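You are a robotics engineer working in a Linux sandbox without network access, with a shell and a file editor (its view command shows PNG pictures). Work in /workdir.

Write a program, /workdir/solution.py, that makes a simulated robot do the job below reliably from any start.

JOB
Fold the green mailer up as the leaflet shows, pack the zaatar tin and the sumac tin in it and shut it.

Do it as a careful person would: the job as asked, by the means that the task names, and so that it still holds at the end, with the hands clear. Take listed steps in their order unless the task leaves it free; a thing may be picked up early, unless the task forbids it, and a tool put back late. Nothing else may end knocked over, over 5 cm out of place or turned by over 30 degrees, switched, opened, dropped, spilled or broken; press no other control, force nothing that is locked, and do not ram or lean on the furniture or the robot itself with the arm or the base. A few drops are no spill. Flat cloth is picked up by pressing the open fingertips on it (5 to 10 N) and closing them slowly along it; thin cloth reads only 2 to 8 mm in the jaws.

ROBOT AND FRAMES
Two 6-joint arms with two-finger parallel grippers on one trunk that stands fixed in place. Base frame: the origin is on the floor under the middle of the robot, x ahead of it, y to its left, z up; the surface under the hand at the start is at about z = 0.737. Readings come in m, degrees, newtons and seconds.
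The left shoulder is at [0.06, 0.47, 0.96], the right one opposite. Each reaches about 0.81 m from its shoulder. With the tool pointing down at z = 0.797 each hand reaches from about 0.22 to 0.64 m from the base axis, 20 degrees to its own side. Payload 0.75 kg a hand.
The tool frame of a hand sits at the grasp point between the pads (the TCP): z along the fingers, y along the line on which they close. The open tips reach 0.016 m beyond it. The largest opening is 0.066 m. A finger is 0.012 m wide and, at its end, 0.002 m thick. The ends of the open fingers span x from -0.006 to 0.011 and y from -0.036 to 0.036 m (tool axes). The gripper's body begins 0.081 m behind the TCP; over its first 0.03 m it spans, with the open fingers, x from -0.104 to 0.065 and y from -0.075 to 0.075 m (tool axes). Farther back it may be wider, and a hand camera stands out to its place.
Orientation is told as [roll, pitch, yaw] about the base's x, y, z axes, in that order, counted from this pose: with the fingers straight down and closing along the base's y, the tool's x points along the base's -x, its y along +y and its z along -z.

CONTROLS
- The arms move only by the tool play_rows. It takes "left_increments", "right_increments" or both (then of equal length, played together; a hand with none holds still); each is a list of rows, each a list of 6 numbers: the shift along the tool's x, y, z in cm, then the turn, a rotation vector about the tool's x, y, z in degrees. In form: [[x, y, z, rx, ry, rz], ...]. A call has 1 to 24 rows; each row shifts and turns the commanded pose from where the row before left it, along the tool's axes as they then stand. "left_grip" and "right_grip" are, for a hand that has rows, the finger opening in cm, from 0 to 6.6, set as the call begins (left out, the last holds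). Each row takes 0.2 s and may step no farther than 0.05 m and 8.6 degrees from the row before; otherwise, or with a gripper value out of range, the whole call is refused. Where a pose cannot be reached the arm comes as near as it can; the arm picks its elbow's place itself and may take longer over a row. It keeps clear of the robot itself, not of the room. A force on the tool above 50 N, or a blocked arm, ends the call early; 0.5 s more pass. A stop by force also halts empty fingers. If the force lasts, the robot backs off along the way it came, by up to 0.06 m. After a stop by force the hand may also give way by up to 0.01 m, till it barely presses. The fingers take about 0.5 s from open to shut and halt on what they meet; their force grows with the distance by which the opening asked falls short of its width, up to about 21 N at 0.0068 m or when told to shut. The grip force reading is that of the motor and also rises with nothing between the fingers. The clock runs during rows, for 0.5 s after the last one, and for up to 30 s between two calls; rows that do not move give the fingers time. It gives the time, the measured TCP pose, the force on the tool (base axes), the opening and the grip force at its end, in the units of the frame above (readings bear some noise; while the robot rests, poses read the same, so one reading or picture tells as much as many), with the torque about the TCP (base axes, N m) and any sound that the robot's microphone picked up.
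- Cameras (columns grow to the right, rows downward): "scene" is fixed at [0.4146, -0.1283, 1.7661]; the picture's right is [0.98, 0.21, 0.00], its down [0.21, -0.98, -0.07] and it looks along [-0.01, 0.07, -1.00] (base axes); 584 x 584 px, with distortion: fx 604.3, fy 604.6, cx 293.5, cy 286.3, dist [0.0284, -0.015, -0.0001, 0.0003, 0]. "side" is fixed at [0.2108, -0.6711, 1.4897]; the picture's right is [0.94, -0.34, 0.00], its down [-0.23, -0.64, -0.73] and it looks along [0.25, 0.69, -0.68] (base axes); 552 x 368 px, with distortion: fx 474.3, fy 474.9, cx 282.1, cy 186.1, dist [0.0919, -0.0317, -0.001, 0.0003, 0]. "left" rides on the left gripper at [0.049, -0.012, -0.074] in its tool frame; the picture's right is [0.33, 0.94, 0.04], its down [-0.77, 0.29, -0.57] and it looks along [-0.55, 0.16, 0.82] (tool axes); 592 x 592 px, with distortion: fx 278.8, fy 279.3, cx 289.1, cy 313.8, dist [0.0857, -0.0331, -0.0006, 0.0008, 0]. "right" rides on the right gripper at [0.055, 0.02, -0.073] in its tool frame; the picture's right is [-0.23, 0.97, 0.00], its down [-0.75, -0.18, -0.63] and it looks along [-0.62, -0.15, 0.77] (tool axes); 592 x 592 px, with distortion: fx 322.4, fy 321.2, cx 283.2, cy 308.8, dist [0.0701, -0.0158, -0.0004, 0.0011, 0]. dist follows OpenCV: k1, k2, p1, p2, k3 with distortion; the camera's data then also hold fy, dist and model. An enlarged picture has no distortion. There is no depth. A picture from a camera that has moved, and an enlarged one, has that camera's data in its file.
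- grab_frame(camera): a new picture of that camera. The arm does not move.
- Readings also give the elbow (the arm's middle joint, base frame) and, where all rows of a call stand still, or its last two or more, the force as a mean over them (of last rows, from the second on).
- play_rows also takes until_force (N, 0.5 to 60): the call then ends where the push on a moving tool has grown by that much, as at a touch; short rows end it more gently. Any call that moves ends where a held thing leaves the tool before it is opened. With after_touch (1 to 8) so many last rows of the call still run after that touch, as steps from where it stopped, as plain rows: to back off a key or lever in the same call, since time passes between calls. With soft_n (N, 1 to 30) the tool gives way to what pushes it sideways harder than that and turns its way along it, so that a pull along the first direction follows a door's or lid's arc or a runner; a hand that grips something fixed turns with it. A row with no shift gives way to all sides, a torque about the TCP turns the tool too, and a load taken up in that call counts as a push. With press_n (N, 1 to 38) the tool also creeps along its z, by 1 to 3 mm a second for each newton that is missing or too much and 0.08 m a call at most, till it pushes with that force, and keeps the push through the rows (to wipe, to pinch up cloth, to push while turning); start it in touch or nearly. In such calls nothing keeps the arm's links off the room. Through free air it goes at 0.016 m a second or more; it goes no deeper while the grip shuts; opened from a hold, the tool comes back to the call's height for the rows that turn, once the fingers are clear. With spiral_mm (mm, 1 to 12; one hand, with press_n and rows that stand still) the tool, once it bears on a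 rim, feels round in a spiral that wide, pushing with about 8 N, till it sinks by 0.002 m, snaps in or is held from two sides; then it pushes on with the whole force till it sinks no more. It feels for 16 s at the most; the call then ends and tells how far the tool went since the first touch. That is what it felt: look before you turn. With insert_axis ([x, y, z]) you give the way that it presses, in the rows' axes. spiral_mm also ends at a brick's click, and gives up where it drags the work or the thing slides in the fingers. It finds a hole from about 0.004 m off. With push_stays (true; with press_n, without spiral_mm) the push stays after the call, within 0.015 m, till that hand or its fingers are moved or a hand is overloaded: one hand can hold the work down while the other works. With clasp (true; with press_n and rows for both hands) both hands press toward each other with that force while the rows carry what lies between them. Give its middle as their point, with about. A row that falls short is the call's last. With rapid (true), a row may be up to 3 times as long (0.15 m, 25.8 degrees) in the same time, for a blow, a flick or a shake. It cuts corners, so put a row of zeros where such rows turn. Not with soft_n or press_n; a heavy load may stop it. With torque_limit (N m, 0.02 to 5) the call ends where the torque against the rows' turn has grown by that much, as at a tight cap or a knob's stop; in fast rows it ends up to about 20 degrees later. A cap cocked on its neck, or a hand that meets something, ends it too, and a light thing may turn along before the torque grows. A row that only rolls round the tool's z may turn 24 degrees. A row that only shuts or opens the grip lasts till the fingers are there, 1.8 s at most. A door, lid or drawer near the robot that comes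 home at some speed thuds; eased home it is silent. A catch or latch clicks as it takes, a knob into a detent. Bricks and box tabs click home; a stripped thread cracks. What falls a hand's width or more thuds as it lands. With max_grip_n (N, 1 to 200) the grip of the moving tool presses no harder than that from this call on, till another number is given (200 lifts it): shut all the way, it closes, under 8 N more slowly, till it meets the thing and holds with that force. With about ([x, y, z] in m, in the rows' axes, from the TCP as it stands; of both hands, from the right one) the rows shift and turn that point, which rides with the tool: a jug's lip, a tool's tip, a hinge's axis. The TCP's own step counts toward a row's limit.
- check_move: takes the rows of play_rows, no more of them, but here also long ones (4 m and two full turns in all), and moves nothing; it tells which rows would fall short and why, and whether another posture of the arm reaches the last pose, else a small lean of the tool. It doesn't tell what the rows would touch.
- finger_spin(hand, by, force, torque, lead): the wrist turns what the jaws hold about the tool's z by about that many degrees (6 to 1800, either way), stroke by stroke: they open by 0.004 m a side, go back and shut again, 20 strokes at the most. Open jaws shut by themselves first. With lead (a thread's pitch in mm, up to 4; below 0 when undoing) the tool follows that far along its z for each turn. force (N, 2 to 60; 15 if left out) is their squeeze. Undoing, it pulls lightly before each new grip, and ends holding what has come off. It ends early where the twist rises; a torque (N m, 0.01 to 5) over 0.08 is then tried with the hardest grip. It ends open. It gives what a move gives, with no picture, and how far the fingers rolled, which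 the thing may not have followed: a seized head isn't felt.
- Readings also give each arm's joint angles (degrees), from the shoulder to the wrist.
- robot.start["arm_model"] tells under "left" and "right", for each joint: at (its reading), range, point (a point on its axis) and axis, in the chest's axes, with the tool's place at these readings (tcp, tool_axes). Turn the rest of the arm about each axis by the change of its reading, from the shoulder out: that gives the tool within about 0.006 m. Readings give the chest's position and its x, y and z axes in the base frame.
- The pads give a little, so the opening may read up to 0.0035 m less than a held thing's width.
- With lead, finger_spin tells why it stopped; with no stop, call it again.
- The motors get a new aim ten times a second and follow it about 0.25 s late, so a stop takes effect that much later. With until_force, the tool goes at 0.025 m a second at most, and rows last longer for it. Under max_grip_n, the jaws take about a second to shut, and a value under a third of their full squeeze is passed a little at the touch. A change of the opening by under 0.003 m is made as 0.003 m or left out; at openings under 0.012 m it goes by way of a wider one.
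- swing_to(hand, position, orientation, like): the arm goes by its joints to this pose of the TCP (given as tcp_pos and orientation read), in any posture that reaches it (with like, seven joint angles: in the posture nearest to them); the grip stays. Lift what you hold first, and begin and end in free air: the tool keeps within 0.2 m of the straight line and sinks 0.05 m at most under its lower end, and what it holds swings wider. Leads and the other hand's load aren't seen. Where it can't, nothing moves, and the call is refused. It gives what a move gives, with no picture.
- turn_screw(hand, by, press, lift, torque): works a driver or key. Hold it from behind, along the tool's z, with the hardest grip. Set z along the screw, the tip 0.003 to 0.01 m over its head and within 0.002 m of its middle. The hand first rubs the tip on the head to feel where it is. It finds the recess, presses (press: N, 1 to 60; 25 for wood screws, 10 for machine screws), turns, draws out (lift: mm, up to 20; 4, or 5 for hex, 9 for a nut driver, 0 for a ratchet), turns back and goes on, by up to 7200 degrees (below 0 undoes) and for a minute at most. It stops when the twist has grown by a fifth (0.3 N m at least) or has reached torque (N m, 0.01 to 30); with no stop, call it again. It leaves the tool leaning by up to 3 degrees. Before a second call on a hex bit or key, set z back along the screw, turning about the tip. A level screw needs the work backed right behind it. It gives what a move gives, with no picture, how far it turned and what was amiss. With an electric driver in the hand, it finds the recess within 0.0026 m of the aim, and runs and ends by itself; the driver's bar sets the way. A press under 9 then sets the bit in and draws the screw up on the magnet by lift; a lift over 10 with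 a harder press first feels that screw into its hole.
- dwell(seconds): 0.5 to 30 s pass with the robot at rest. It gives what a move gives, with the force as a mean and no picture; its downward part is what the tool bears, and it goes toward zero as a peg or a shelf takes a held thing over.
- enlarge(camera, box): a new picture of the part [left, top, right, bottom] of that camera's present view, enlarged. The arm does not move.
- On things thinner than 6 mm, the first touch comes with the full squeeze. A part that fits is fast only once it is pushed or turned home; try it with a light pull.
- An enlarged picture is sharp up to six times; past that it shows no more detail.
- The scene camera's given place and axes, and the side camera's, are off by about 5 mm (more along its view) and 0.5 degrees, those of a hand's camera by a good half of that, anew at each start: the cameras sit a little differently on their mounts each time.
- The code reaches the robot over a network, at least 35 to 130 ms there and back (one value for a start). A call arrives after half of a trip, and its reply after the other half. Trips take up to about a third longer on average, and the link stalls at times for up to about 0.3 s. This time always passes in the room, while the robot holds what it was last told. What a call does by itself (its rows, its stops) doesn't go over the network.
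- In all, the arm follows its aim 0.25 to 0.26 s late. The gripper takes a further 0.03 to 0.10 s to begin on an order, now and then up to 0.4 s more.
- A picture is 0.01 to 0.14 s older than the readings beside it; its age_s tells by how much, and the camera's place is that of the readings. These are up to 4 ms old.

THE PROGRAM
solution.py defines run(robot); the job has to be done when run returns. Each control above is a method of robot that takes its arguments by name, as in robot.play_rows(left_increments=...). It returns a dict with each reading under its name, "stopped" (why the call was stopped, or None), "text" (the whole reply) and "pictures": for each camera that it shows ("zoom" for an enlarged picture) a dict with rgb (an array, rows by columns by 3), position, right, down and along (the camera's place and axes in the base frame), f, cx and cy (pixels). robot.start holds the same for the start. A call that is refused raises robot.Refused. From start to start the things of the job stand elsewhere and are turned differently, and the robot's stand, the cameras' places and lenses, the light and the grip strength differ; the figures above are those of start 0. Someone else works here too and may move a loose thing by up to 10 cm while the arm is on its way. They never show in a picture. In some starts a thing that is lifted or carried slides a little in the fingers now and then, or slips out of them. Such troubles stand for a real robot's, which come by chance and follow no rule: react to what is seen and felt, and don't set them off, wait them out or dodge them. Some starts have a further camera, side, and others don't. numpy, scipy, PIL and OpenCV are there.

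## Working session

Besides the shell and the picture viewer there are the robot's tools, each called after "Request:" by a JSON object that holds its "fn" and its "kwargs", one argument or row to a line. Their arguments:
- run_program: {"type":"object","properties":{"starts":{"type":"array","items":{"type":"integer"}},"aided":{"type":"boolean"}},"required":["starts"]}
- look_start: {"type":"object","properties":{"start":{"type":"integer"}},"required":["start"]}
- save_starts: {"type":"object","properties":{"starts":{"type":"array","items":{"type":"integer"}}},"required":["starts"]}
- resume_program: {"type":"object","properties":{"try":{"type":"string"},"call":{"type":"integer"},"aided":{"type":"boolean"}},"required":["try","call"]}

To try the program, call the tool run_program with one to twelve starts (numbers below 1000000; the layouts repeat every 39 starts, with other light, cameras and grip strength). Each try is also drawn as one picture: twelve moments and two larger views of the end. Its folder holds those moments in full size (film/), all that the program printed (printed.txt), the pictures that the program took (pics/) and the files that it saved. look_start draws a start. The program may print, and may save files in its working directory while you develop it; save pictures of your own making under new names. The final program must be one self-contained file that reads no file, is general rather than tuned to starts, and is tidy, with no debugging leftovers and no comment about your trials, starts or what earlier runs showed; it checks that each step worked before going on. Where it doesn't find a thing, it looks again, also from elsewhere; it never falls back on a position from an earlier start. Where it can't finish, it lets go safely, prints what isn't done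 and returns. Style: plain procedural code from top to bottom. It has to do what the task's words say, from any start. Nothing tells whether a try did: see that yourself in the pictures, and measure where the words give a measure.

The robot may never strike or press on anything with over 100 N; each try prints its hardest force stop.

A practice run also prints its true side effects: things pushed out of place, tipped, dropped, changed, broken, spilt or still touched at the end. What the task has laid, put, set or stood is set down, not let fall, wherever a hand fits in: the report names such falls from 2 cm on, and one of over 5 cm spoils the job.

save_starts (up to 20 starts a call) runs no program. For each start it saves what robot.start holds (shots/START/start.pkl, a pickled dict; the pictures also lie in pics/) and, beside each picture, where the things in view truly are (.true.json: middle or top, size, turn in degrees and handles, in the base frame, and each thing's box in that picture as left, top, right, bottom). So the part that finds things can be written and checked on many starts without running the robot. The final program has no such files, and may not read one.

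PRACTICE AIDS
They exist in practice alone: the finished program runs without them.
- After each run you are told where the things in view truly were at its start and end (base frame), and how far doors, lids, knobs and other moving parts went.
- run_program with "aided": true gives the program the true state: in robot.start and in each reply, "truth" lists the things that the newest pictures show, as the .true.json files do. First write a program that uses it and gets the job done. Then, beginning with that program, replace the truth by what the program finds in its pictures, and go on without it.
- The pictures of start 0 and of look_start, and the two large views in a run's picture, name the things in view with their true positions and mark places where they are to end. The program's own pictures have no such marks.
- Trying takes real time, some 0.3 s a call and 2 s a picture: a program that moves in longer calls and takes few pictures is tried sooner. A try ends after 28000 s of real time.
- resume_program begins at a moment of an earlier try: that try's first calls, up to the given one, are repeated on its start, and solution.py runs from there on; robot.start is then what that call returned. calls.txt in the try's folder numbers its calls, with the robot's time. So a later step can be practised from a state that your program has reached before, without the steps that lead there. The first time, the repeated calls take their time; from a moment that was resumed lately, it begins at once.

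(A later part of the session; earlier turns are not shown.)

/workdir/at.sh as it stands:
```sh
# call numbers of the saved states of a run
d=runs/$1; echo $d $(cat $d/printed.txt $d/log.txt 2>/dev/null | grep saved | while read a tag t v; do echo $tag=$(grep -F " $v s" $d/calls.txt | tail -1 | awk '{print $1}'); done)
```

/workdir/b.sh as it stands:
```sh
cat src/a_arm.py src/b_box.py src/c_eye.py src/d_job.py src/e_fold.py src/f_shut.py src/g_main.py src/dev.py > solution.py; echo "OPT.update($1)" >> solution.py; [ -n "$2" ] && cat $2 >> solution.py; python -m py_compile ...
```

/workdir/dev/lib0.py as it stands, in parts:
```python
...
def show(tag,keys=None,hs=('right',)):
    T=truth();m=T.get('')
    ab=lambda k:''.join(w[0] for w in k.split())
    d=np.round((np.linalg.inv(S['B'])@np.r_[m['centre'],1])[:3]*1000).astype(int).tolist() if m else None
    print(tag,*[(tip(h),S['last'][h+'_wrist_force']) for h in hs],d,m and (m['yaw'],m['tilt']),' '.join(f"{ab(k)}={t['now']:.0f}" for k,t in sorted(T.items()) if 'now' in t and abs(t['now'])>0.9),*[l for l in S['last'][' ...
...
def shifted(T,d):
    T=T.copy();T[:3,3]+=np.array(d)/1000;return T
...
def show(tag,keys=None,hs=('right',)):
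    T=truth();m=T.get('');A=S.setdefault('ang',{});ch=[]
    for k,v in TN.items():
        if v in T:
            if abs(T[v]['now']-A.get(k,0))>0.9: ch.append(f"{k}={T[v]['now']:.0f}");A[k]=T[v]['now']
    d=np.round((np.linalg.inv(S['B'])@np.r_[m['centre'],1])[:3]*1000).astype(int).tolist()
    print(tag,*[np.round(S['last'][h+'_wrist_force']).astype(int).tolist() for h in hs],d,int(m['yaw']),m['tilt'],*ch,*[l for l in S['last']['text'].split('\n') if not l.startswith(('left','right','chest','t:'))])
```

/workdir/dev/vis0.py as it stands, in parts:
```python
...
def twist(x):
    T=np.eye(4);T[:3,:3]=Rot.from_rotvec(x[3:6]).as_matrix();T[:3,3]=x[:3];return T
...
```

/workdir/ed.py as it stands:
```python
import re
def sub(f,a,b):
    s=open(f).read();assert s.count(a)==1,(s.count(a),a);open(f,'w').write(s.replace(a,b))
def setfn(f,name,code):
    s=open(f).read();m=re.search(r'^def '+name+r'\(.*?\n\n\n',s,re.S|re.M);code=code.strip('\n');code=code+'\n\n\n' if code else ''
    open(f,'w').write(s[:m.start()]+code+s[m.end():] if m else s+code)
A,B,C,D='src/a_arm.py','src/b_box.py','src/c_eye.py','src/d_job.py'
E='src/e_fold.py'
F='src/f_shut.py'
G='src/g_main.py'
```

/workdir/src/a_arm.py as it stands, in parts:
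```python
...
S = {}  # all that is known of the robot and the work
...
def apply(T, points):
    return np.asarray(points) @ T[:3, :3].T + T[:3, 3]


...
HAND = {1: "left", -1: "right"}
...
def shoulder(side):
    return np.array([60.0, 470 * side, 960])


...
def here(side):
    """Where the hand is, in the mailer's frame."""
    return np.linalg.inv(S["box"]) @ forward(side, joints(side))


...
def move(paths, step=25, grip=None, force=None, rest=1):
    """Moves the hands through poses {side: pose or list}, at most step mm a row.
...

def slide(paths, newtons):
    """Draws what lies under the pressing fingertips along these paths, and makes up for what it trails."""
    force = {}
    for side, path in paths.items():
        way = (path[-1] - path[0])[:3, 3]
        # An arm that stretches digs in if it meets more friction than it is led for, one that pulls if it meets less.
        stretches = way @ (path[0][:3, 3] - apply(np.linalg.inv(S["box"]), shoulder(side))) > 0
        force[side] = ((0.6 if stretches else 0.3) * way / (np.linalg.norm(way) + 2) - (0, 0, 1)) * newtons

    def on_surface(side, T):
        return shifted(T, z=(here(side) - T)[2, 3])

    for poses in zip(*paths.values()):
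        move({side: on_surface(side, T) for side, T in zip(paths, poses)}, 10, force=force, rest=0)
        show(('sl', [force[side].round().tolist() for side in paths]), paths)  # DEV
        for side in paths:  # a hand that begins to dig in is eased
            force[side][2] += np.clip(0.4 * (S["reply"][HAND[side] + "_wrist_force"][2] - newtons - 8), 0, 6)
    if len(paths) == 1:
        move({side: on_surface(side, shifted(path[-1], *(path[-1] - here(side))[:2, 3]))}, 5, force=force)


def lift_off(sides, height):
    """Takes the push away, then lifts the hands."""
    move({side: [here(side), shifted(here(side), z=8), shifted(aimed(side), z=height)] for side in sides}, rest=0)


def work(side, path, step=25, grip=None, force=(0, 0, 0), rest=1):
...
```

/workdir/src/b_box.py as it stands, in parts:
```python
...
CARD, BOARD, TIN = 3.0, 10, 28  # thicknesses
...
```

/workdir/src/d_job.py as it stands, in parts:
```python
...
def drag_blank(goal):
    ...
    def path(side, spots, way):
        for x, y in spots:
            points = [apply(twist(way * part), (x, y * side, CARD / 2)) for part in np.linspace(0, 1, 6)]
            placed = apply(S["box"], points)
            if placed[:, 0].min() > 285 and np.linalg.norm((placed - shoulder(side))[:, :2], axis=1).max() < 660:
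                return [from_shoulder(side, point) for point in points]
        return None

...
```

```bash
cd /workdir && sh final.sh >/dev/null; grep -E "^(free|FAIL|cal|look)" runs/128_start428/log.txt | cut -c1-260 | head -9; sed -n '/saved s2/,$p' runs/128_start428/log.txt | cut -c1-170 | head -48; sh at.sh 128_start428; sed -n '/^def lead/,/^def play/p' src/a_arm.py
```

```text
free? zaatar 53
free? sumac 12
FAIL t 81.0 the sumac tin has been moved make_room:1080 clear_board:1036 drag_board:2058 drag_board:988 check_free:2060 check_free:953
free? zaatar 53
free? sumac 10
FAIL t 124.8 a hand has come down on a tin make_room:1080 clear_board:1036 drag_board:2058 drag_board:989 press_and_slide:940
free? zaatar 48
free? sumac 50
cal 0.29 20 147 {1: array([-0.3, -0.3,  0.3, -1.9, -2.6, -2. ]), -1: array([-0. ,  0.5, -0.6, -3.2,  3.3, -0.1])} {1: array([ 0.7,  1.4,  4.1, -0.2, -0.1, -0.1]), -1: array([ 0.2,  4.6, -3.3,  0.1,  0.2,  0.2])}
saved s2 t 371.4
L1 50
('in', 4, 5, -1, -1, 1) box[-1,6,0,1,0]
top Re[0,2,0]F[12,1,0]  back=34 lid=14 wingR=6
L2 back=6 49
over Re[-1,4,1]F[8,5,-1] box[-1,6,1,1,0] back=82 lid=10 wingR=4
L3 back=34 54
saved s3 t 426.6
touch [4, 4] 12
('sl', [[7.0, 1.0, -12.0], [7.0, 1.0, -12.0]]) Le[13,10,0]F[2,-2,-1] Re[7,-4,0]F[2,3,-2] box[0,5,0,1,0] back=35 lid=1 wingR=1
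('sl', [[7.0, 1.0, -12.0], [7.0, 1.0, -12.0]]) Le[-1,9,-1]F[-20,20,28] Re[-6,-8,-1]F[-22,-16,30] box[0,5,1,1,0]
STOP Le[5,8,0]F[6,-7,1] Re[1,-7,0]F[8,5,0] box[4,6,1,1,0] stops so far: 1, the hardest at 54 N stopped in row 2 (right hand): the force on the tool passed its limit at 54
FAIL t 437.1 stopped in row 2 (right hand): the force on the tool passed its limit at 54 N (the readings are from after the crease_back_wall:1675 slide_blank:1658 drag_bl
L4 front=-1? back=34? outerL=-2 topL=-0 innerL=2 fearL=1 bearL=-0 [5, 0, 0] 82
L5 front=-1 back=35? outerR=-1 topR=-0 innerR=1 fearR=2 bearR=1 74
touch [4, 4] 12
('sl', [[7.0, 1.0, -12.0], [7.0, 1.0, -12.0]]) Le[12,11,0]F[2,-3,-2] Re[0,0,0]F[-10,-4,12] box[-2,5,1,1,0] back=34 stops so far: 1, the hardest at 54 N
('sl', [[7.0, 1.0, -12.0], [7.0, 1.0, -12.0]]) Le[-1,10,0]F[-17,14,22] Re[-18,-2,-1]F[-26,-13,27]  stops so far: 1, the hardest at 54 N
STOP Le[2,9,-1]F[4,-4,5] Re[-8,-1,0]F[7,4,0] box[2,6,1,2,0] stops so far: 2, the hardest at 56 N stopped in row 2 (right hand): the force on the tool passed its limit at 
FAIL t 474.4 stopped in row 2 (right hand): the force on the tool passed its limit at 56 N (the readings are from after the crease_back_wall:1675 slide_blank:1658 drag_bl
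L6 front=-2? back=34? outerL=-2 topL=-0 innerL=2 fearL=1 bearL=-0 77
L7 front=-1 back=34? outerR=-1 topR=0 innerR=1 fearR=2 bearR=2 71
touch [4, 4] 12
('sl', [[7.0, 1.0, -12.0], [7.0, 1.0, -12.0]]) Le[10,9,0]F[4,-4,-1] Re[1,0,0]F[-3,2,2] box[-1,5,1,1,0] stops so far: 2, the hardest at 56 N
('sl', [[7.0, 1.0, -12.0], [7.0, 1.0, -12.0]]) Le[1,11,-1]F[-15,14,20] Re[-6,-5,-1]F[-17,-11,22] box[-1,5,1,2,0] stops so far: 2, the hardest at 56 N
STOP Le[3,11,-1]F[1,-1,5] Re[-3,-3,0]F[3,2,0] box[1,5,1,2,0] stops so far: 3, the hardest at 56 N stopped in row 2 (right hand): the force on the tool passed its limit at
FAIL t 513.0 stopped in row 2 (right hand): the force on the tool passed its limit at 53 N (the readings are from after the crease_back_wall:1675 slide_blank:1658 drag_bl
L8 front=-3? back=33? outerL=-1 topL=-0 innerL=1 fearL=0 bearL=1 [3, -2, 0] 79
L9 front=-2 back=34? outerR=-1 topR=-0 innerR=1 fearR=2 bearR=2 71
touch [4, 4] 12
('sl', [[7.0, 1.0, -12.0], [7.0, 0.0, -12.0]]) Le[11,9,0]F[4,-4,-1] Re[1,-1,0]F[-4,2,4] box[-1,5,1,1,0] stops so far: 3, the hardest at 56 N
('sl', [[7.0, 1.0, -12.0], [7.0, 0.0, -12.0]]) Le[1,9,-1]F[-16,13,21] Re[-8,-4,-1]F[-21,-12,25] box[0,5,1,1,0] stops so far: 3, the hardest at 56 N
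STOP Le[3,9,0]F[3,-2,5] Re[-1,-2,0]F[7,6,0] box[3,5,1,1,0] stops so far: 4, the hardest at 56 N stopped in row 2 (right hand): the force on the tool passed its limit at 5
FAIL t 551.5 stopped in row 2 (right hand): the force on the tool passed its limit at 50 N (the readings are from after the crease_back_wall:1675 slide_blank:1658 drag_bl
runs/128_start428 s1=450 s2=514 s3=568
def lead(side, q, moving, force):
    """By how much the soft joints must be led to stand at q and push with that force at the tips."""
    waist = rot("z", q[0])
    forearm = waist @ rot("YX", [q[1] + q[2] - 90, q[3]])
    along = (forearm @ rot("y", q[4]))[:, 0]
    elbow = shoulder(side) + waist @ rot("y", q[1]) @ UPPER_ARM
    wrist = elbow + forearm[:, 0] * FOREARM
    axes = np.array([waist[:, 2], waist[:, 1], waist[:, 1], forearm[:, 0], forearm[:, 1], along])
    pivots = np.array([shoulder(side), shoulder(side), elbow, wrist, wrist, wrist])

    def torques(point, push):
        return (np.cross(point - pivots, push) * axes).sum(1) / 1000

    weight = (torques(0.3 * shoulder(side) + 0.7 * elbow, (0, 0, 7.85)) * [0, 1, 0, 0, 0, 0]
              + torques((elbow + wrist) / 2, (0, 0, 7.35)) + torques(wrist + along * 100, (0, 0, 7.35)))
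    sag = weight * [0, 0.15, 0.25, 0, 0, 0] + [0, 0, 0, 0, 0.2, 0]
    drag = moving * (FRICTION + abs(weight) * [0, 0.085, 0, 0, 0, 0])
    return sag + drag + torques(forward(side, q)[:3, 3], force) / STIFFNESS


def read_pose(side):
    reply, name = S["reply"], HAND[side]
    return pose(np.array(reply[name + "_tcp_pos"]) * 1000, rot("xyz", reply[name + "_orientation"]) @ DOWN) @ TIP


def joints(side):
    """The true joint angles: the readings with their calibrated offsets."""
    return inverse(side, read_pose(side)) + S["offsets"][side]


def here(side):
    """Where the hand is, in the mailer's frame."""
    return np.linalg.inv(S["box"]) @ forward(side, joints(side))


def aimed(side):
    """Where the hand was last sent, in the mailer's frame."""
    return np.linalg.inv(S["box"]) @ S["aim"][side]


def opening(side):
    return S["reply"][HAND[side] + "_grip_width"] * 1000


def pin(side):
    """Makes an arm's command known by swinging it there. It is not known well at the start or after a stop."""
    if side in S["adrift"]:
        tcp, name = S["command"][side] @ np.linalg.inv(TIP), HAND[side]
        angles = Rotation.from_matrix(tcp[:3, :3] @ DOWN).as_euler("xyz", degrees=True)
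        with suppress(S["robot"].Refused):
            S["reply"] = S["robot"].swing_to(hand=name, position=(tcp[:3, 3] / 1000).tolist(), orientation=angles.tolist(),
                                             like=S["reply"][name + "_joint angles"])
            S["adrift"].remove(side)


def guess_commands():
    """The robot holds its arms where they have come to stand."""
    for side in HAND:
        q = inverse(side, read_pose(side))
        S["command"][side] = forward(side, q + 0.75 * lead(side, q, 0, (0, 0, 0)))
    S["adrift"] = set(HAND)


def play(commands, grip):
```

```bash
cd /workdir && f(){ grep -E "^\('sl'|^slid|^blank" | sed "s/('sl', //; s/\.0//g; s/ //g; s/box.*//" | cut -c1-100; }; for s in 345 353 306; do echo == $s; sed -n '/saved s3/,/saved s4/p' runs/122_start$s/log.txt | f; done; echo == 428; sed -n '/^touch \[2, 5\]/,/saved s1/p' runs/128_start428/log.txt | f
```

```text
== 345
[[7,0,-12],[7,0,-12]])Le[18,12,0]F[2,-2,-1]Re[5,-4,0]F[-2,0,0]
[[7,0,-12],[7,0,-12]])Le[17,11,0]F[-7,8,13]Re[8,-5,0]F[-7,-4,11]
[[7,0,-12],[7,0,-12]])Le[16,10,0]F[-7,6,13]Re[9,-6,0]F[-7,-4,10]
[[7,0,-12],[7,0,-12]])Le[16,10,0]F[-7,8,13]Re[9,-5,0]F[-7,-5,12]
[[7,0,-12],[7,0,-12]])Le[16,10,0]F[-7,7,11]Re[9,-5,0]F[-8,-6,13]
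[[7,0,-12],[7,0,-12]])Le[16,10,0]F[-7,6,12]Re[9,-5,0]F[-7,-4,11]
slidLe[16,10,0]F[-7,6,12]Re[9,-5,0]F[-7,-4,11]
== 353
[[7,-0,-12],[7,-0,-12]])Le[13,9,0]F[2,-2,-2]Re[7,-6,0]F[1,1,-2]
[[7,-0,-12],[7,-0,-12]])Le[3,8,0]F[-13,11,18]Re[2,-7,0]F[-13,-8,18]
[[7,-0,-12],[7,-0,-12]])Le[0,5,0]F[-14,10,20]Re[3,-6,0]F[-13,-8,17]
[[7,-0,-12],[7,-0,-12]])Le[2,3,0]F[-10,4,11]Re[4,-5,0]F[-11,-5,14]
[[7,-0,-12],[7,-0,-12]])Le[3,4,0]F[-10,5,10]Re[5,-5,0]F[-9,-3,10]
[[7,-0,-12],[7,-0,-12]])Le[4,4,0]F[-10,4,10]Re[5,-6,0]F[-8,-3,8]
slidLe[4,4,0]F[-10,4,10]Re[5,-6,0]F[-8,-3,8]
[[7,0,-12],[5,1,-12]])Le[9,8,0]F[3,-7,0]Re[5,-5,0]F[3,2,-2]
[[7,0,-12],[5,1,-12]])Le[9,11,-1]F[-12,9,14]Re[6,-8,0]F[-8,-8,12]
[[7,0,-12],[5,1,-12]])Le[5,11,0]F[-15,12,21]Re[5,-8,0]F[-13,-9,16]
[[7,0,-12],[5,1,-12]])Le[3,10,0]F[-17,15,23]Re[5,-9,0]F[-13,-12,18]
[[7,0,-10],[5,1,-12]])Le[5,9,0]F[-15,11,16]Re[6,-9,0]F[-10,-9,16]
[[7,0,-10],[5,1,-12]])Le[5,8,0]F[-14,11,16]Re[5,-9,0]F[-11,-10,16]
slidLe[5,8,0]F[-14,11,16]Re[5,-9,0]F[-11,-10,16]
== 306
[[7,-0,-12],[7,-0,-12]])Le[25,12,0]F[1,-2,0]Re[6,-4,0]F[1,1,-1]
[[7,-0,-12],[7,-0,-12]])Le[18,9,0]F[-8,8,13]Re[7,-6,0]F[-7,-5,8]
[[7,-0,-12],[7,-0,-12]])Le[15,7,0]F[-8,9,14]Re[7,-7,0]F[-8,-6,12]
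[[7,-0,-12],[7,-0,-12]])Le[14,7,0]F[-9,9,15]Re[7,-7,0]F[-8,-5,11]
[[7,-0,-12],[7,-0,-12]])Le[13,6,0]F[-8,8,14]Re[7,-7,0]F[-6,-4,7]
[[7,-0,-12],[7,-0,-12]])Le[12,5,0]F[-9,7,15]Re[7,-7,0]F[-7,-3,8]
slidLe[12,5,0]F[-9,7,15]Re[7,-7,0]F[-7,-3,8]
== 428
[[-1,3,-12],[-1,7,-12]])Le[-1,1,0]F[1,-4,13]Re[0,3,0]F[-3,-1,0]
[[-1,3,-12],[-1,7,-12]])Le[-1,1,1]F[7,-15,3]Re[2,-10,0]F[-6,-19,24]
[[-1,3,-12],[-1,7,-10]])Le[-2,1,0]F[6,-11,4]Re[6,-15,0]F[-6,-25,30]
[[-1,3,-12],[-1,7,-7]])Le[-2,3,0]F[4,-10,3]Re[10,-16,1]F[-9,-26,31]
[[-1,3,-12],[-1,7,-2]])Le[-2,0,0]F[4,-10,2]Re[-4,10,2]F[-3,-3,2]
[[-1,3,-12],[-1,7,-2]])Le[-3,0,-3]F[4,-10,1]Re[-6,11,2]F[-3,-5,2]
slidLe[-3,0,-3]F[4,-10,1]Re[-6,11,2]F[-3,-5,2]
blank[322.6-131.1]-70.92
[[-1,3,-12],[-1,7,-12]])Le[0,0,0]F[-4,3,12]Re[0,0,0]F[0,-8,24]
[[-1,3,-12],[-1,7,-10]])Le[-1,-1,0]F[4,-10,2]Re[3,-15,0]F[-10,-24,34]
[[-1,3,-12],[-1,7,-5]])Le[0,2,0]F[5,-8,4]Re[5,-2,1]F[-1,-13,13]
[[-1,3,-12],[-1,7,-5]])Le[0,-1,0]F[5,-10,3]Re[-4,11,1]F[-3,-3,3]
[[-1,3,-12],[-1,7,-5]])Le[0,-1,0]F[5,-10,4]Re[-6,10,1]F[-2,-4,3]
[[-1,3,-12],[-1,7,-5]])Le[-1,-2,0]F[5,-10,3]Re[-6,9,1]F[-2,-4,4]
slidLe[-1,-2,0]F[5,-10,3]Re[-6,9,1]F[-2,-4,4]
blank[311.3-72.5]-50.91
[[-2,3,-12],[1,7,-12]])Le[0,0,0]F[5,-8,3]Re[0,0,0]F[1,-3,6]
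[[-2,3,-12],[1,7,-12]])Le[-1,1,0]F[5,-10,2]Re[0,-3,0]F[-7,-14,19]
[[-2,3,-12],[1,7,-12]])Le[-2,1,0]F[6,-10,2]Re[-1,-9,0]F[-12,-22,29]
[[-2,3,-12],[1,7,-8]])Le[-1,1,0]F[5,-8,3]Re[0,-10,0]F[-13,-23,29]
[[-2,3,-12],[1,7,-5]])Le[0,-1,0]F[6,-11,3]Re[-2,10,2]F[-2,-3,3]
[[-2,3,-12],[1,7,-5]])Le[-1,1,0]F[5,-10,2]Re[0,8,1]F[-4,-3,2]
slidLe[-1,1,0]F[5,-10,2]Re[0,8,1]F[-4,-3,2]
blank[308.9-49.8]-30.91
[[-2,3,-12],[2,6,-12]])Le[0,0,0]F[6,-9,0]Re[0,0,0]F[-3,-6,24]
[[-2,3,-12],[2,6,-10]])Le[-1,1,0]F[7,-10,1]Re[-1,-3,0]F[-12,-16,27]
[[-2,3,-12],[2,6,-8]])Le[0,1,0]F[5,-9,2]Re[-1,-5,0]F[-14,-20,29]
[[-2,3,-12],[2,6,-4]])Le[0,2,0]F[6,-7,2]Re[2,1,1]F[-5,-9,11]
[[-2,3,-12],[2,6,-4]])Le[-1,2,0]F[7,-9,1]Re[4,9,1]F[-3,-4,2]
[[-2,3,-12],[2,6,-4]])Le[0,0,0]F[6,-9,2]Re[1,5,1]F[-2,-3,-2]
slidLe[0,0,0]F[6,-9,2]Re[1,5,1]F[-2,-3,-2]
blank[307.9-41.5]-20.91
```

```bash
cd /workdir && cat > tmp/e.py <<'E'
from ed import *
setfn(A,'slide','''
def slide(paths, newtons):
    """Draws what lies under the pressing fingertips along these paths, and makes up for what it trails."""
    onward, plain, force = {}, {}, {}
    for side, path in paths.items():
        way = (path[-1] - path[0])[:3, 3]
        onward[side] = way / (np.linalg.norm(way) + 2)
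        # An arm that stretches digs in if it meets more friction than it is led for, one that pulls if it meets less.
        stretches = way @ (path[0][:3, 3] - apply(np.linalg.inv(S["box"]), shoulder(side))) > 0
        force[side] = plain[side] = ((0.6 if stretches else 0.3) * onward[side] - (0, 0, 1)) * newtons

    def on_surface(side, T):
        return shifted(T, z=(here(side) - T)[2, 3])

    for poses in zip(*paths.values()):
        move({side: on_surface(side, T) for side, T in zip(paths, poses)}, 10, force=force, rest=0)
        show(('sl', [force[side].round().tolist() for side in paths]), paths)  # DEV
        for side in paths:  # a hand that digs in gives way, upward and across its path, for as long as it does
            felt = S["reply"][HAND[side] + "_wrist_force"] @ S["box"][:3, :3]
            across = (felt - onward[side] * (felt @ onward[side]))[:2] / max(felt[2], newtons)
            give = np.clip(0.5 * (felt[2] - newtons - 6), -2, 8)
            eased = force[side] + (*across * max(give, 0), give)
            force[side] = eased if eased[2] > plain[side][2] else plain[side]
    if len(paths) == 1:
        move({side: on_surface(side, shifted(path[-1], *(path[-1] - here(side))[:2, 3]))}, 5, force=force)
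''')
sub(D,'''        for x, y in spots:
            points = [apply(twist(way * part), (x, y * side, CARD / 2)) for part in np.linspace(0, 1, 6)]
''','''        parts = np.linspace(0, 1, 5 + int(np.linalg.norm(way[:2]) / 7))
        for x, y in spots:
            points = [apply(twist(way * part), (x, y * side, CARD / 2)) for part in parts]
''')
E
PYTHONPATH=. python tmp/e.py; sh b.sh "run='128_start428',first=3,last=3,stop=2"; cat > sl.sh <<'E'
grep -E "^\('sl'|^slid|^blank|^L[0-9]|^FAIL" $1 | sed "s/('sl', //; s/\.0//g; s/ //g; s/box.*//" | cut -c1-100
E
```

```text
(no output)
```

Request:
{"fn": "resume_program", "kwargs": {
  "try": "128_start428",
  "call": 568,
  "aided": true
}}

```text
start 428: the program ran to its end; ended at 514 s after 119 calls; force stops 0; side effects: tin board was pushed out of place; picture: runs/129_start428/film.png
truly, at the start (base frame, m): green mailer middle [0.322, -0.23, 0.735], turned -101.0 degrees; zaatar tin middle [0.296, 0.068, 0.757], turned -16.0 degrees; green mailer inside top [0.326, -0.231, 0.737], turned -101.0 degrees; sumac tin middle [0.404, 0.047, 0.757], turned 44.0 degrees; green mailer right outer wall middle [0.299, -0.349, 0.735], turned to -0.0 degrees (shut 90.0, open 0.0); green mailer right wall top middle [0.293, -0.38, 0.735], turned to 0.0 degrees (shut 90.0, open 0.0); green mailer right inner wall middle [0.287, -0.409, 0.735], turned to 0.0 degrees (shut 90.0, open 0.0); green mailer right back ear middle [0.384, -0.36, 0.735], turned to 0.0 degrees (shut 90.0, open 0.0); green mailer right front ear middle [0.216, -0.328, 0.735], turned to -0.0 degrees (shut 90.0, open 0.0); green mailer back wall middle [0.407, -0.247, 0.735], turned to -0.0 degrees (shut 90.0, open 0.0);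 green mailer front wall middle [0.237, -0.214, 0.735], turned to 0.0 degrees (shut 90.0, open 0.0); green mailer right lid wing middle [0.472, -0.364, 0.735], turned to 0.0 degrees (shut 90.0, open 0.0); green mailer lid middle [0.49, -0.263, 0.735], turned to -0.0 degrees (shut 90.0, open 0.0); narrow beech board middle [0.338, 0.054, 0.739], turned -102.0 degrees; green mailer left outer wall middle [0.345, -0.112, 0.735], turned to -0.0 degrees (shut 90.0, open 0.0); green mailer left back ear middle [0.428, -0.133, 0.735], turned to 0.0 degrees (shut 90.0, open 0.0)
truly, at the end (base frame, m): green mailer middle [0.384, -0.033, 0.736], turned -91.0 degrees; zaatar tin middle [0.302, 0.314, 0.757], turned -21.0 degrees; green mailer inside top [0.388, -0.033, 0.737], turned -91.0 degrees; sumac tin middle [0.371, 0.276, 0.757], turned 35.0 degrees; green mailer left lid wing middle [0.489, 0.068, 0.841], turned to 0.0 degrees (shut 90.0, open 0.0); green mailer left inner wall middle [0.387, 0.149, 0.735], turned to 0.3 degrees (shut 90.0, open 0.0); green mailer left wall top middle [0.387, 0.119, 0.736], turned to -0.3 degrees (shut 90.0, open 0.0); green mailer right lid wing middle [0.485, -0.137, 0.841], turned to 1.5 degrees (shut 90.0, open 0.0); green mailer left back ear middle [0.456, 0.082, 0.759], turned to -1.2 degrees (shut 90.0, open 0.0); green mailer left outer wall middle [0.386, 0.088, 0.736], turned to -0.0 degrees (shut 90.0, open 0.0); green mailer right outer wall middle [0.383, -0.154, 0.736], turned to 0.2 degrees (shut 90.0, open 0.0); green mailer right wall top middle [0.382, -0.185, 0.736], turned to -0.1 degrees (shut 90.0, open 0.0); green mailer right back ear middle [0.452, -0.15, 0.759], turned to -1.2 degrees (shut 90.0, open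 0.0); green mailer left front ear middle [0.301, 0.084, 0.736], turned to 0.2 degrees (shut 90.0, open 0.0); green mailer right inner wall middle [0.382, -0.215, 0.736], turned to 0.2 degrees (shut 90.0, open 0.0); green mailer right front ear middle [0.297, -0.148, 0.736], turned to 0.2 degrees (shut 90.0, open 0.0)
truly, parts that move: green mailer right outer wall turns from 90 (shut) to 0 (open) degrees: -0 at the start, -0 to 0.2 on the way, 0.2 at the end; green mailer right wall top turns from 90 (shut) to 0 (open) degrees: 0 at the start, -0.3 to 0.9 on the way, -0.1 at the end; green mailer right inner wall turns from 90 (shut) to 0 (open) degrees: 0 at the start, 0 to 1.1 on the way, 0.2 at the end; green mailer right back ear turns from 90 (shut) to 0 (open) degrees: 0 at the start, -1.2 to 0.1 on the way, -1.2 at the end; green mailer right front ear turns from 90 (shut) to 0 (open) degrees: -0 at the start, -0 to 0.2 on the way, 0.2 at the end; green mailer back wall turns from 90 (shut) to 0 (open) degrees: -0 at the start, -0.1 to 81.6 on the way, 66.7 at the end; green mailer front wall turns from 90 (shut) to 0 (open) degrees: 0 at the start, 0 to 0 on the way, 0 at the end; green mailer right lid wing turns from 90 (shut) to 0 (open) degrees: 0 at the start, 0 to 6.4 on the way, 1.5 at the end
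```

```bash
cd /workdir && sh sl.sh runs/129_start428/log.txt
```

```text
[[7,1,-12],[7,1,-12]])Le[12,10,0]F[1,-3,-1]Re[4,-3,0]F[1,4,-3]
[[7,1,-12],[7,1,-12]])Le[9,10,-1]F[-10,12,16]Re[5,-7,-1]F[-10,-7,15]
[[7,1,-12],[7,1,-12]])Le[5,10,0]F[-14,14,21]Re[-1,-7,0]F[-15,-12,23]
[[7,1,-11],[7,-1,-10]])Le[0,9,0]F[-19,19,28]Re[-6,-8,0]F[-22,-15,27]
[[6,5,-6],[7,-3,-5]])Le[1,8,0]F[-16,11,21]Re[-4,-7,0]F[-16,-9,19]
[[6,6,-4],[7,-4,-5]])Le[11,8,1]F[-7,2,6]Re[14,-10,0]F[-3,-3,2]
[[6,6,-6],[7,-4,-7]])Le[8,9,-1]F[-10,5,10]Re[8,-10,0]F[-11,-7,12]
[[6,6,-8],[7,-4,-9]])Le[4,9,0]F[-16,10,18]Re[2,-11,0]F[-18,-13,24]
[[6,6,-9],[7,-5,-6]])Le[1,9,0]F[-16,8,18]Re[-2,-11,0]F[-24,-13,28]
[[6,6,-9],[7,-8,-1]])Le[4,8,0]F[-15,9,18]Re[16,-12,1]F[-8,-2,8]
[[6,6,-9],[7,-8,-3]])Le[1,7,0]F[-17,8,20]Re[12,-13,0]F[-10,-5,12]
[[6,6,-8],[7,-8,-5]])Le[2,7,0]F[-15,6,16]Re[7,-13,0]F[-15,-7,19]
[[6,6,-9],[7,-8,-4]])Le[6,9,0]F[-11,4,11]Re[7,-12,0]F[-17,-9,22]
[[6,6,-11],[7,-8,-2]])Le[3,8,0]F[-13,4,15]Re[9,-12,0]F[-12,-5,11]
[[7,1,-12],[7,-8,-4]])Le[0,8,0]F[-19,15,22]Re[7,-13,0]F[-17,-6,18]
[[7,2,-10],[7,-8,-4]])Le[2,5,0]F[-16,9,15]Re[12,-14,0]F[-11,-3,10]
[[7,2,-12],[7,-8,-6]])Le[-2,5,0]F[-20,12,20]Re[6,-15,0]F[-18,-7,20]
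slidLe[-2,5,0]F[-20,12,20]Re[6,-15,0]F[-18,-7,20]
L4[-31,-4,-2]190
L589
L650
[[7,1,-12],[7,1,-12]])Le[0,0,0]F[-4,-5,11]Re[1,0,0]F[-3,2,3]
[[7,1,-12],[7,1,-12]])Le[-2,-1,0]F[-13,6,15]Re[4,-4,-1]F[-11,-6,14]
[[7,1,-12],[7,1,-12]])Le[-5,-2,0]F[-14,4,17]Re[0,-5,0]F[-15,-10,16]
[[7,1,-12],[7,1,-12]])Le[-4,-1,0]F[-14,5,14]Re[-2,-4,0]F[-16,-10,20]
[[7,1,-12],[7,1,-11]])Le[-1,0,0]F[-12,4,11]Re[-1,-3,0]F[-16,-10,19]
[[7,1,-12],[7,0,-11]])Le[0,0,0]F[-13,7,14]Re[2,-2,0]F[-12,-6,12]
[[7,1,-12],[7,1,-12]])Le[-1,0,0]F[-15,7,14]Re[1,-2,0]F[-14,-9,14]
[[7,1,-12],[7,1,-12]])Le[-2,-1,0]F[-14,6,17]Re[-2,-3,-1]F[-15,-8,18]
[[7,1,-12],[7,1,-12]])Le[-1,0,0]F[-12,4,11]Re[-3,-2,0]F[-20,-11,23]
slidLe[-1,0,0]F[-12,4,11]Re[-3,-2,0]F[-20,-11,23]
L7[-8,0,-2]91
L848
L9back=6757
```

```bash
cd /workdir && cat final.sh && sh final.sh && cp solution.py solution_130.py && rm -rf src_130 && cp -r src src_130 && wc solution.py && diff solution_124.py solution.py; python -c "import ast;ast.parse(open('solution.py').read())"; grep -n "OPT\|open(" solution.py | head
```

```text
cat src/[a-g]_*.py | sed -e 's/STEPS\[done:\]\[:2\]))  # DEV \[:2\]/STEPS[done:]))/' | grep -v '# DEV' > solution.py
python -m py_compile solution.py; wc solution.py; awk 'length>130' solution.py | wc -l
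 1885 12027 89600 solution.py
0
 1885 12027 89600 solution.py
321c321
<     force = {}
---
>     onward, plain, force = {}, {}, {}
323a324
>         onward[side] = way / (np.linalg.norm(way) + 2)
326c327
<         force[side] = ((0.6 if stretches else 0.3) * way / (np.linalg.norm(way) + 2) - (0, 0, 1)) * newtons
---
>         force[side] = plain[side] = ((0.6 if stretches else 0.3) * onward[side] - (0, 0, 1)) * newtons
333,334c334,339
<         for side in paths:  # a hand that begins to dig in is eased
<             force[side][2] += np.clip(0.4 * (S["reply"][HAND[side] + "_wrist_force"][2] - newtons - 8), 0, 6)
---
>         for side in paths:  # a hand that digs in gives way, upward and across its path, for as long as it does
>             felt = S["reply"][HAND[side] + "_wrist_force"] @ S["box"][:3, :3]
>             across = (felt - onward[side] * (felt @ onward[side]))[:2] / max(felt[2], newtons)
>             give = np.clip(0.5 * (felt[2] - newtons - 6), -2, 8)
>             eased = force[side] + (*across * max(give, 0), give)
>             force[side] = eased if eased[2] > plain[side][2] else plain[side]
465c470
<     return [name for name in ("scene", "side") if name in S["robot"].start["pictures"]]
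---
>     return ["scene", "side"] if "side" in S["robot"].start["pictures"] else ["scene"]
929,931c934,936
< def press_and_slide(paths, newtons, gap=0):
<     """The fingertips come down at the beginning of these paths and draw along what lies there."""
<     move({side: shifted(path[0], z=110) for side, path in paths.items()}, 45, dict.fromkeys(paths, gap), rest=0)
---
> def press_and_slide(paths, newtons, gap=0, height=110):
>     """The fingertips come down from that height at the beginning of these paths and draw along what lies there."""
>     move({side: shifted(path[0], z=height) for side, path in paths.items()}, 45, dict.fromkeys(paths, gap), rest=0)
933a939
>     check(all((S["box"] @ T)[2, 3] < S["table"] + BOARD + TIN / 2 for T in found.values()), "a hand has come down on a tin")
937a944,952
> def check_free(T):
>     """The open left hand looks from close above whether a tin has been put where it is to come down in pose T."""
>     work(1, [shifted(T, z=110), shifted(T, z=55)], 45, 66, rest=2)
>     picture, top = hand_picture(1), tin_top(*T[:2, 3])
>     for name in S["tins"]:
>         seen = seek_tin(picture, name, top, 40)
>         check(seen is None or np.linalg.norm(seen - top) > 30, f"the {name} tin has been moved")
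> 
> 
969c984,985
<     press_and_slide({1: path}, 20 if S["tins"] else 13)
---
>     check_free(path[0])
>     press_and_slide({1: path}, 20 if S["tins"] else 13, height=55)
1033a1050
>         parts = np.linspace(0, 1, 5 + int(np.linalg.norm(way[:2]) / 7))
1035c1052
<             points = [apply(twist(way * part), (x, y * side, CARD / 2)) for part in np.linspace(0, 1, 6)]
---
>             points = [apply(twist(way * part), (x, y * side, CARD / 2)) for part in parts]
```

Request:
{"fn": "run_program", "kwargs": {
  "starts": [430,433,436,440,444,449,453,458,462,467,471,475]
}}

```text
start 430: the program ran to its end; ended at 1158 s after 1068 calls; force stops 0; side effects: none; picture: runs/130_start430/film.png
truly, at the start (base frame, m): green mailer middle [0.263, -0.118, 0.745], turned -92.0 degrees; zaatar tin middle [0.398, 0.187, 0.768], turned 45.0 degrees; green mailer inside top [0.267, -0.119, 0.746], turned -92.0 degrees; sumac tin middle [0.328, 0.2, 0.768], turned 21.0 degrees; narrow beech board middle [0.36, 0.198, 0.749], turned -114.0 degrees; green mailer left inner wall middle [0.268, 0.064, 0.745], turned to 0.0 degrees (shut 90.0, open 0.0); green mailer left wall top middle [0.267, 0.033, 0.745], turned to 0.0 degrees (shut 90.0, open 0.0); green mailer left back ear middle [0.351, -0.005, 0.745], turned to 0.0 degrees (shut 90.0, open 0.0); green mailer back wall middle [0.35, -0.121, 0.745], turned to -0.0 degrees (shut 90.0, open 0.0); green mailer left outer wall middle [0.266, 0.002, 0.745], turned to -0.0 degrees (shut 90.0, open 0.0); green mailer lid middle [0.435, -0.123, 0.745], turned to -0.0 degrees (shut 90.0, open 0.0); green mailer left lid wing middle [0.439, -0.021, 0.745], turned to 0.0 degrees (shut 90.0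, open 0.0); green mailer right back ear middle [0.345, -0.237, 0.745], turned to 0.0 degrees (shut 90.0, open 0.0); green mailer left front ear middle [0.181, 0.0, 0.745], turned to -0.0 degrees (shut 90.0, open 0.0); green mailer right lid wing middle [0.433, -0.225, 0.745], turned to 0.0 degrees (shut 90.0, open 0.0); green mailer right outer wall middle [0.26, -0.239, 0.745], turned to -0.0 degrees (shut 90.0, open 0.0)
truly, at the end (base frame, m): green mailer middle [0.371, -0.033, 0.745], turned -96.0 degrees; zaatar tin middle [0.372, -0.071, 0.761], turned 7.0 degrees; green mailer inside top [0.375, -0.033, 0.746], turned -96.0 degrees; sumac tin middle [0.379, 0.004, 0.761], turned -48.0 degrees; narrow beech board middle [0.357, 0.189, 0.749], turned -111.0 degrees; green mailer right wall top middle [0.361, -0.122, 0.8], turned to 87.6 degrees (shut 90.0, open 0.0); green mailer right outer wall middle [0.361, -0.126, 0.773], turned to 89.5 degrees (shut 90.0, open 0.0); green mailer right front ear middle [0.328, -0.119, 0.772], turned to 89.5 degrees (shut 90.0, open 0.0); green mailer right inner wall middle [0.361, -0.119, 0.773], turned to 91.7 degrees (shut 90.0, open 0.0); green mailer right back ear middle [0.393, -0.126, 0.771], turned to 89.5 degrees (shut 90.0, open 0.0); green mailer right lid wing middle [0.361, -0.115, 0.778], turned to 88.8 degrees (shut 90.0, open 0.0); green mailer left wall top middle [0.381, 0.057, 0.8], turned to 87.9 degrees (shut 90.0, open 0.0); green mailer left front ear middle [0.348, 0.061, 0.772], turned to 89.5 degrees (shut 90.0, open 0.0); green mailer left outer wall middle [0.381, 0.06, 0.773], turned to 89.5 degrees (shut 90.0, open 0.0); green mailer left inner wall middle [0.381, 0.053, 0.773], turned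 to 91.3 degrees (shut 90.0, open 0.0); green mailer left lid wing middle [0.38, 0.049, 0.778], turned to 88.8 degrees (shut 90.0, open 0.0)
truly, parts that move: green mailer left inner wall turns from 90 (shut) to 0 (open) degrees: 0 at the start, 0 to 110.8 on the way, 91.3 at the end; green mailer left wall top turns from 90 (shut) to 0 (open) degrees: 0 at the start, -0.3 to 88.7 on the way, 87.9 at the end; green mailer left back ear turns from 90 (shut) to 0 (open) degrees: 0 at the start, -1.4 to 163 on the way, 89.5 at the end; green mailer back wall turns from 90 (shut) to 0 (open) degrees: -0 at the start, -0 to 92.3 on the way, 91.3 at the end; green mailer left outer wall turns from 90 (shut) to 0 (open) degrees: -0 at the start, -0.4 to 90.5 on the way, 89.5 at the end; green mailer lid turns from 90 (shut) to 0 (open) degrees: -0 at the start, -1.9 to 91 on the way, 91 at the end; green mailer left lid wing turns from 90 (shut) to 0 (open) degrees: 0 at the start, -0.5 to 102.3 on the way, 88.8 at the end; green mailer right back ear turns from 90 (shut) to 0 (open) degrees: 0 at the start, -1.4 to 169.8 on the way, 89.5 at the end

start 433: the program ran to its end; ended at 1216 s after 1084 calls; force stops 0; side effects: none; picture: runs/130_start433/film.png
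truly, at the start (base frame, m): green mailer middle [0.334, -0.16, 0.743], turned -107.0 degrees; zaatar tin middle [0.521, 0.081, 0.764], turned 152.0 degrees; green mailer inside top [0.338, -0.161, 0.745], turned -107.0 degrees; sumac tin middle [0.44, 0.149, 0.764], turned 162.0 degrees; green mailer left inner wall middle [0.386, 0.015, 0.743], turned to 0.0 degrees (shut 90.0, open 0.0); green mailer left wall top middle [0.377, -0.014, 0.743], turned to 0.0 degrees (shut 90.0, open 0.0); narrow beech board middle [0.484, 0.114, 0.747], turned -103.0 degrees; green mailer left front ear middle [0.285, -0.024, 0.743], turned to -0.0 degrees (shut 90.0, open 0.0); green mailer left outer wall middle [0.368, -0.044, 0.743], turned to -0.0 degrees (shut 90.0, open 0.0); green mailer front wall middle [0.251, -0.135, 0.743], turned to -0.0 degrees (shut 90.0, open 0.0); green mailer left back ear middle [0.449, -0.073, 0.743], turned to 0.0 degrees (shut 90.0, open 0.0); green mailer right outer wall middle [0.299, -0.276, 0.743], turned to -0.0 degrees (shut 90.0, open 0.0); green mailer back wall middle [0.417, -0.185, 0.743], turned to -0.0 degrees (shut 90.0, open 0.0); green mailer right front ear middle [0.219, -0.247, 0.743], turned to -0.0 degrees (shut 90.0, open 0.0); green mailer right wall top middle [0.29, -0.305, 0.743], turned to 0.0 degrees (shut 90.0, open 0.0); green mailer right back ear middle [0.382, -0.295, 0.743], turned to 0.0 degrees (shut 90.0, open 0.0)
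truly, at the end (base frame, m): green mailer middle [0.382, -0.096, 0.743], turned -90.0 degrees; zaatar tin middle [0.389, -0.135, 0.758], turned 93.0 degrees; green mailer inside top [0.386, -0.096, 0.745], turned -90.0 degrees; sumac tin middle [0.389, -0.052, 0.758], turned 101.0 degrees; green mailer right wall top middle [0.382, -0.187, 0.798], turned to 91.5 degrees (shut 90.0, open 0.0); green mailer right front ear middle [0.349, -0.187, 0.77], turned to 89.5 degrees (shut 90.0, open 0.0); green mailer right outer wall middle [0.382, -0.19, 0.771], turned to 89.5 degrees (shut 90.0, open 0.0); green mailer right lid wing middle [0.382, -0.179, 0.776], turned to 88.8 degrees (shut 90.0, open 0.0); green mailer right inner wall middle [0.382, -0.183, 0.771], turned to 87.8 degrees (shut 90.0, open 0.0); green mailer right back ear middle [0.415, -0.187, 0.769], turned to 89.5 degrees (shut 90.0, open 0.0); green mailer lid middle [0.383, -0.096, 0.796], turned to 91.1 degrees (shut 90.0, open 0.0); green mailer front wall middle [0.323, -0.096, 0.771], turned to 89.3 degrees (shut 90.0, open 0.0); green mailer tuck flap middle [0.326, -0.096, 0.77], turned to 88.4 degrees (shut 90.0, open 0.0); green mailer back wall middle [0.441, -0.096, 0.771], turned to 91.2 degrees (shut 90.0, open 0.0); narrow beech board middle [0.476, 0.105, 0.747], turned -96.0 degrees; green mailer left wall top middle [0.383, -0.006, 0.798], turned to 93.6 degrees (shut 90.0, open 0.0)
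truly, parts that move: green mailer left inner wall turns from 90 (shut) to 0 (open) degrees: 0 at the start, 0 to 110.5 on the way, 85.7 at the end; green mailer left wall top turns from 90 (shut) to 0 (open) degrees: 0 at the start, -0.4 to 99.5 on the way, 93.6 at the end; green mailer left front ear turns from 90 (shut) to 0 (open) degrees: -0 at the start, -0 to 172 on the way, 89.5 at the end; green mailer left outer wall turns from 90 (shut) to 0 (open) degrees: -0 at the start, -2 to 90.5 on the way, 89.5 at the end; green mailer front wall turns from 90 (shut) to 0 (open) degrees: -0 at the start, -0 to 90 on the way, 89.3 at the end; green mailer left back ear turns from 90 (shut) to 0 (open) degrees: 0 at the start, -1.4 to 159.8 on the way, 89.5 at the end; green mailer right outer wall turns from 90 (shut) to 0 (open) degrees: -0 at the start, -0 to 91.6 on the way, 89.5 at the end; green mailer back wall turns from 90 (shut) to 0 (open) degrees: -0 at the start, -0.8 to 92.3 on the way, 91.2 at the end

start 436: the program ran to its end; ended at 1435 s after 1245 calls; force stops 0; side effects: none; picture: runs/130_start436/film.png
truly, at the start (base frame, m): green mailer middle [0.296, -0.164, 0.741], turned -62.0 degrees; zaatar tin middle [0.29, 0.142, 0.764], turned -161.0 degrees; green mailer inside top [0.3, -0.163, 0.742], turned -62.0 degrees; sumac tin middle [0.378, 0.143, 0.765], turned 136.0 degrees; narrow beech board middle [0.346, 0.138, 0.745], turned -85.0 degrees; green mailer left lid wing middle [0.401, 0.007, 0.741], turned to 0.0 degrees (shut 90.0, open 0.0); green mailer left back ear middle [0.317, -0.022, 0.741], turned to 0.0 degrees (shut 90.0, open 0.0); green mailer right outer wall middle [0.353, -0.271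, 0.741], turned to -0.0 degrees (shut 90.0, open 0.0); green mailer right wall top middle [0.368, -0.298, 0.741], turned to 0.0 degrees (shut 90.0, open 0.0); green mailer right inner wall middle [0.382, -0.325, 0.741], turned to 0.0 degrees (shut 90.0, open 0.0); green mailer left inner wall middle [0.211, -0.004, 0.741], turned to 0.0 degrees (shut 90.0, open 0.0); green mailer left wall top middle [0.225, -0.03, 0.741], turned to 0.0 degrees (shut 90.0, open 0.0); green mailer right back ear middle [0.426, -0.227, 0.741], turned to 0.0 degrees (shut 90.0, open 0.0); green mailer left outer wall middle [0.239, -0.058, 0.741], turned to -0.0 degrees (shut 90.0, open 0.0); green mailer right front ear middle [0.276, -0.307, 0.741], turned to -0.0 degrees (shut 90.0, open 0.0); green mailer lid middle [0.448, -0.084, 0.741], turned to -0.0 degrees (shut 90.0, open 0.0)
truly, at the end (base frame, m): green mailer middle [0.369, -0.062, 0.741], turned -94.0 degrees; zaatar tin middle [0.373, -0.09, 0.757], turned 131.0 degrees; green mailer inside top [0.373, -0.063, 0.742], turned -94.0 degrees; sumac tin middle [0.378, -0.011, 0.757], turned 66.0 degrees; green mailer right wall top middle [0.363, -0.152, 0.796], turned to 84.3 degrees (shut 90.0, open 0.0); green mailer right outer wall middle [0.362, -0.156, 0.769], turned to 89.5 degrees (shut 90.0, open 0.0); green mailer right front ear middle [0.329, -0.15, 0.767], turned to 89.5 degrees (shut 90.0, open 0.0); green mailer right inner wall middle [0.363, -0.149, 0.769], turned to 94.9 degrees (shut 90.0, open 0.0); green mailer right lid wing middle [0.363, -0.145, 0.773], turned to 88.8 degrees (shut 90.0, open 0.0); green mailer right back ear middle [0.395, -0.154, 0.767], turned to 89.5 degrees (shut 90.0,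 open 0.0); narrow beech board middle [0.355, 0.14, 0.745], turned -86.0 degrees; green mailer lid middle [0.369, -0.062, 0.794], turned to 91.5 degrees (shut 90.0, open 0.0); green mailer front wall middle [0.309, -0.058, 0.768], turned to 89.3 degrees (shut 90.0, open 0.0); green mailer tuck flap middle [0.313, -0.058, 0.767], turned to 88.0 degrees (shut 90.0, open 0.0); green mailer back wall middle [0.427, -0.066, 0.768], turned to 90.8 degrees (shut 90.0, open 0.0); kitchen roll middle [0.676, -0.531, 0.854], turned -172.0 degrees
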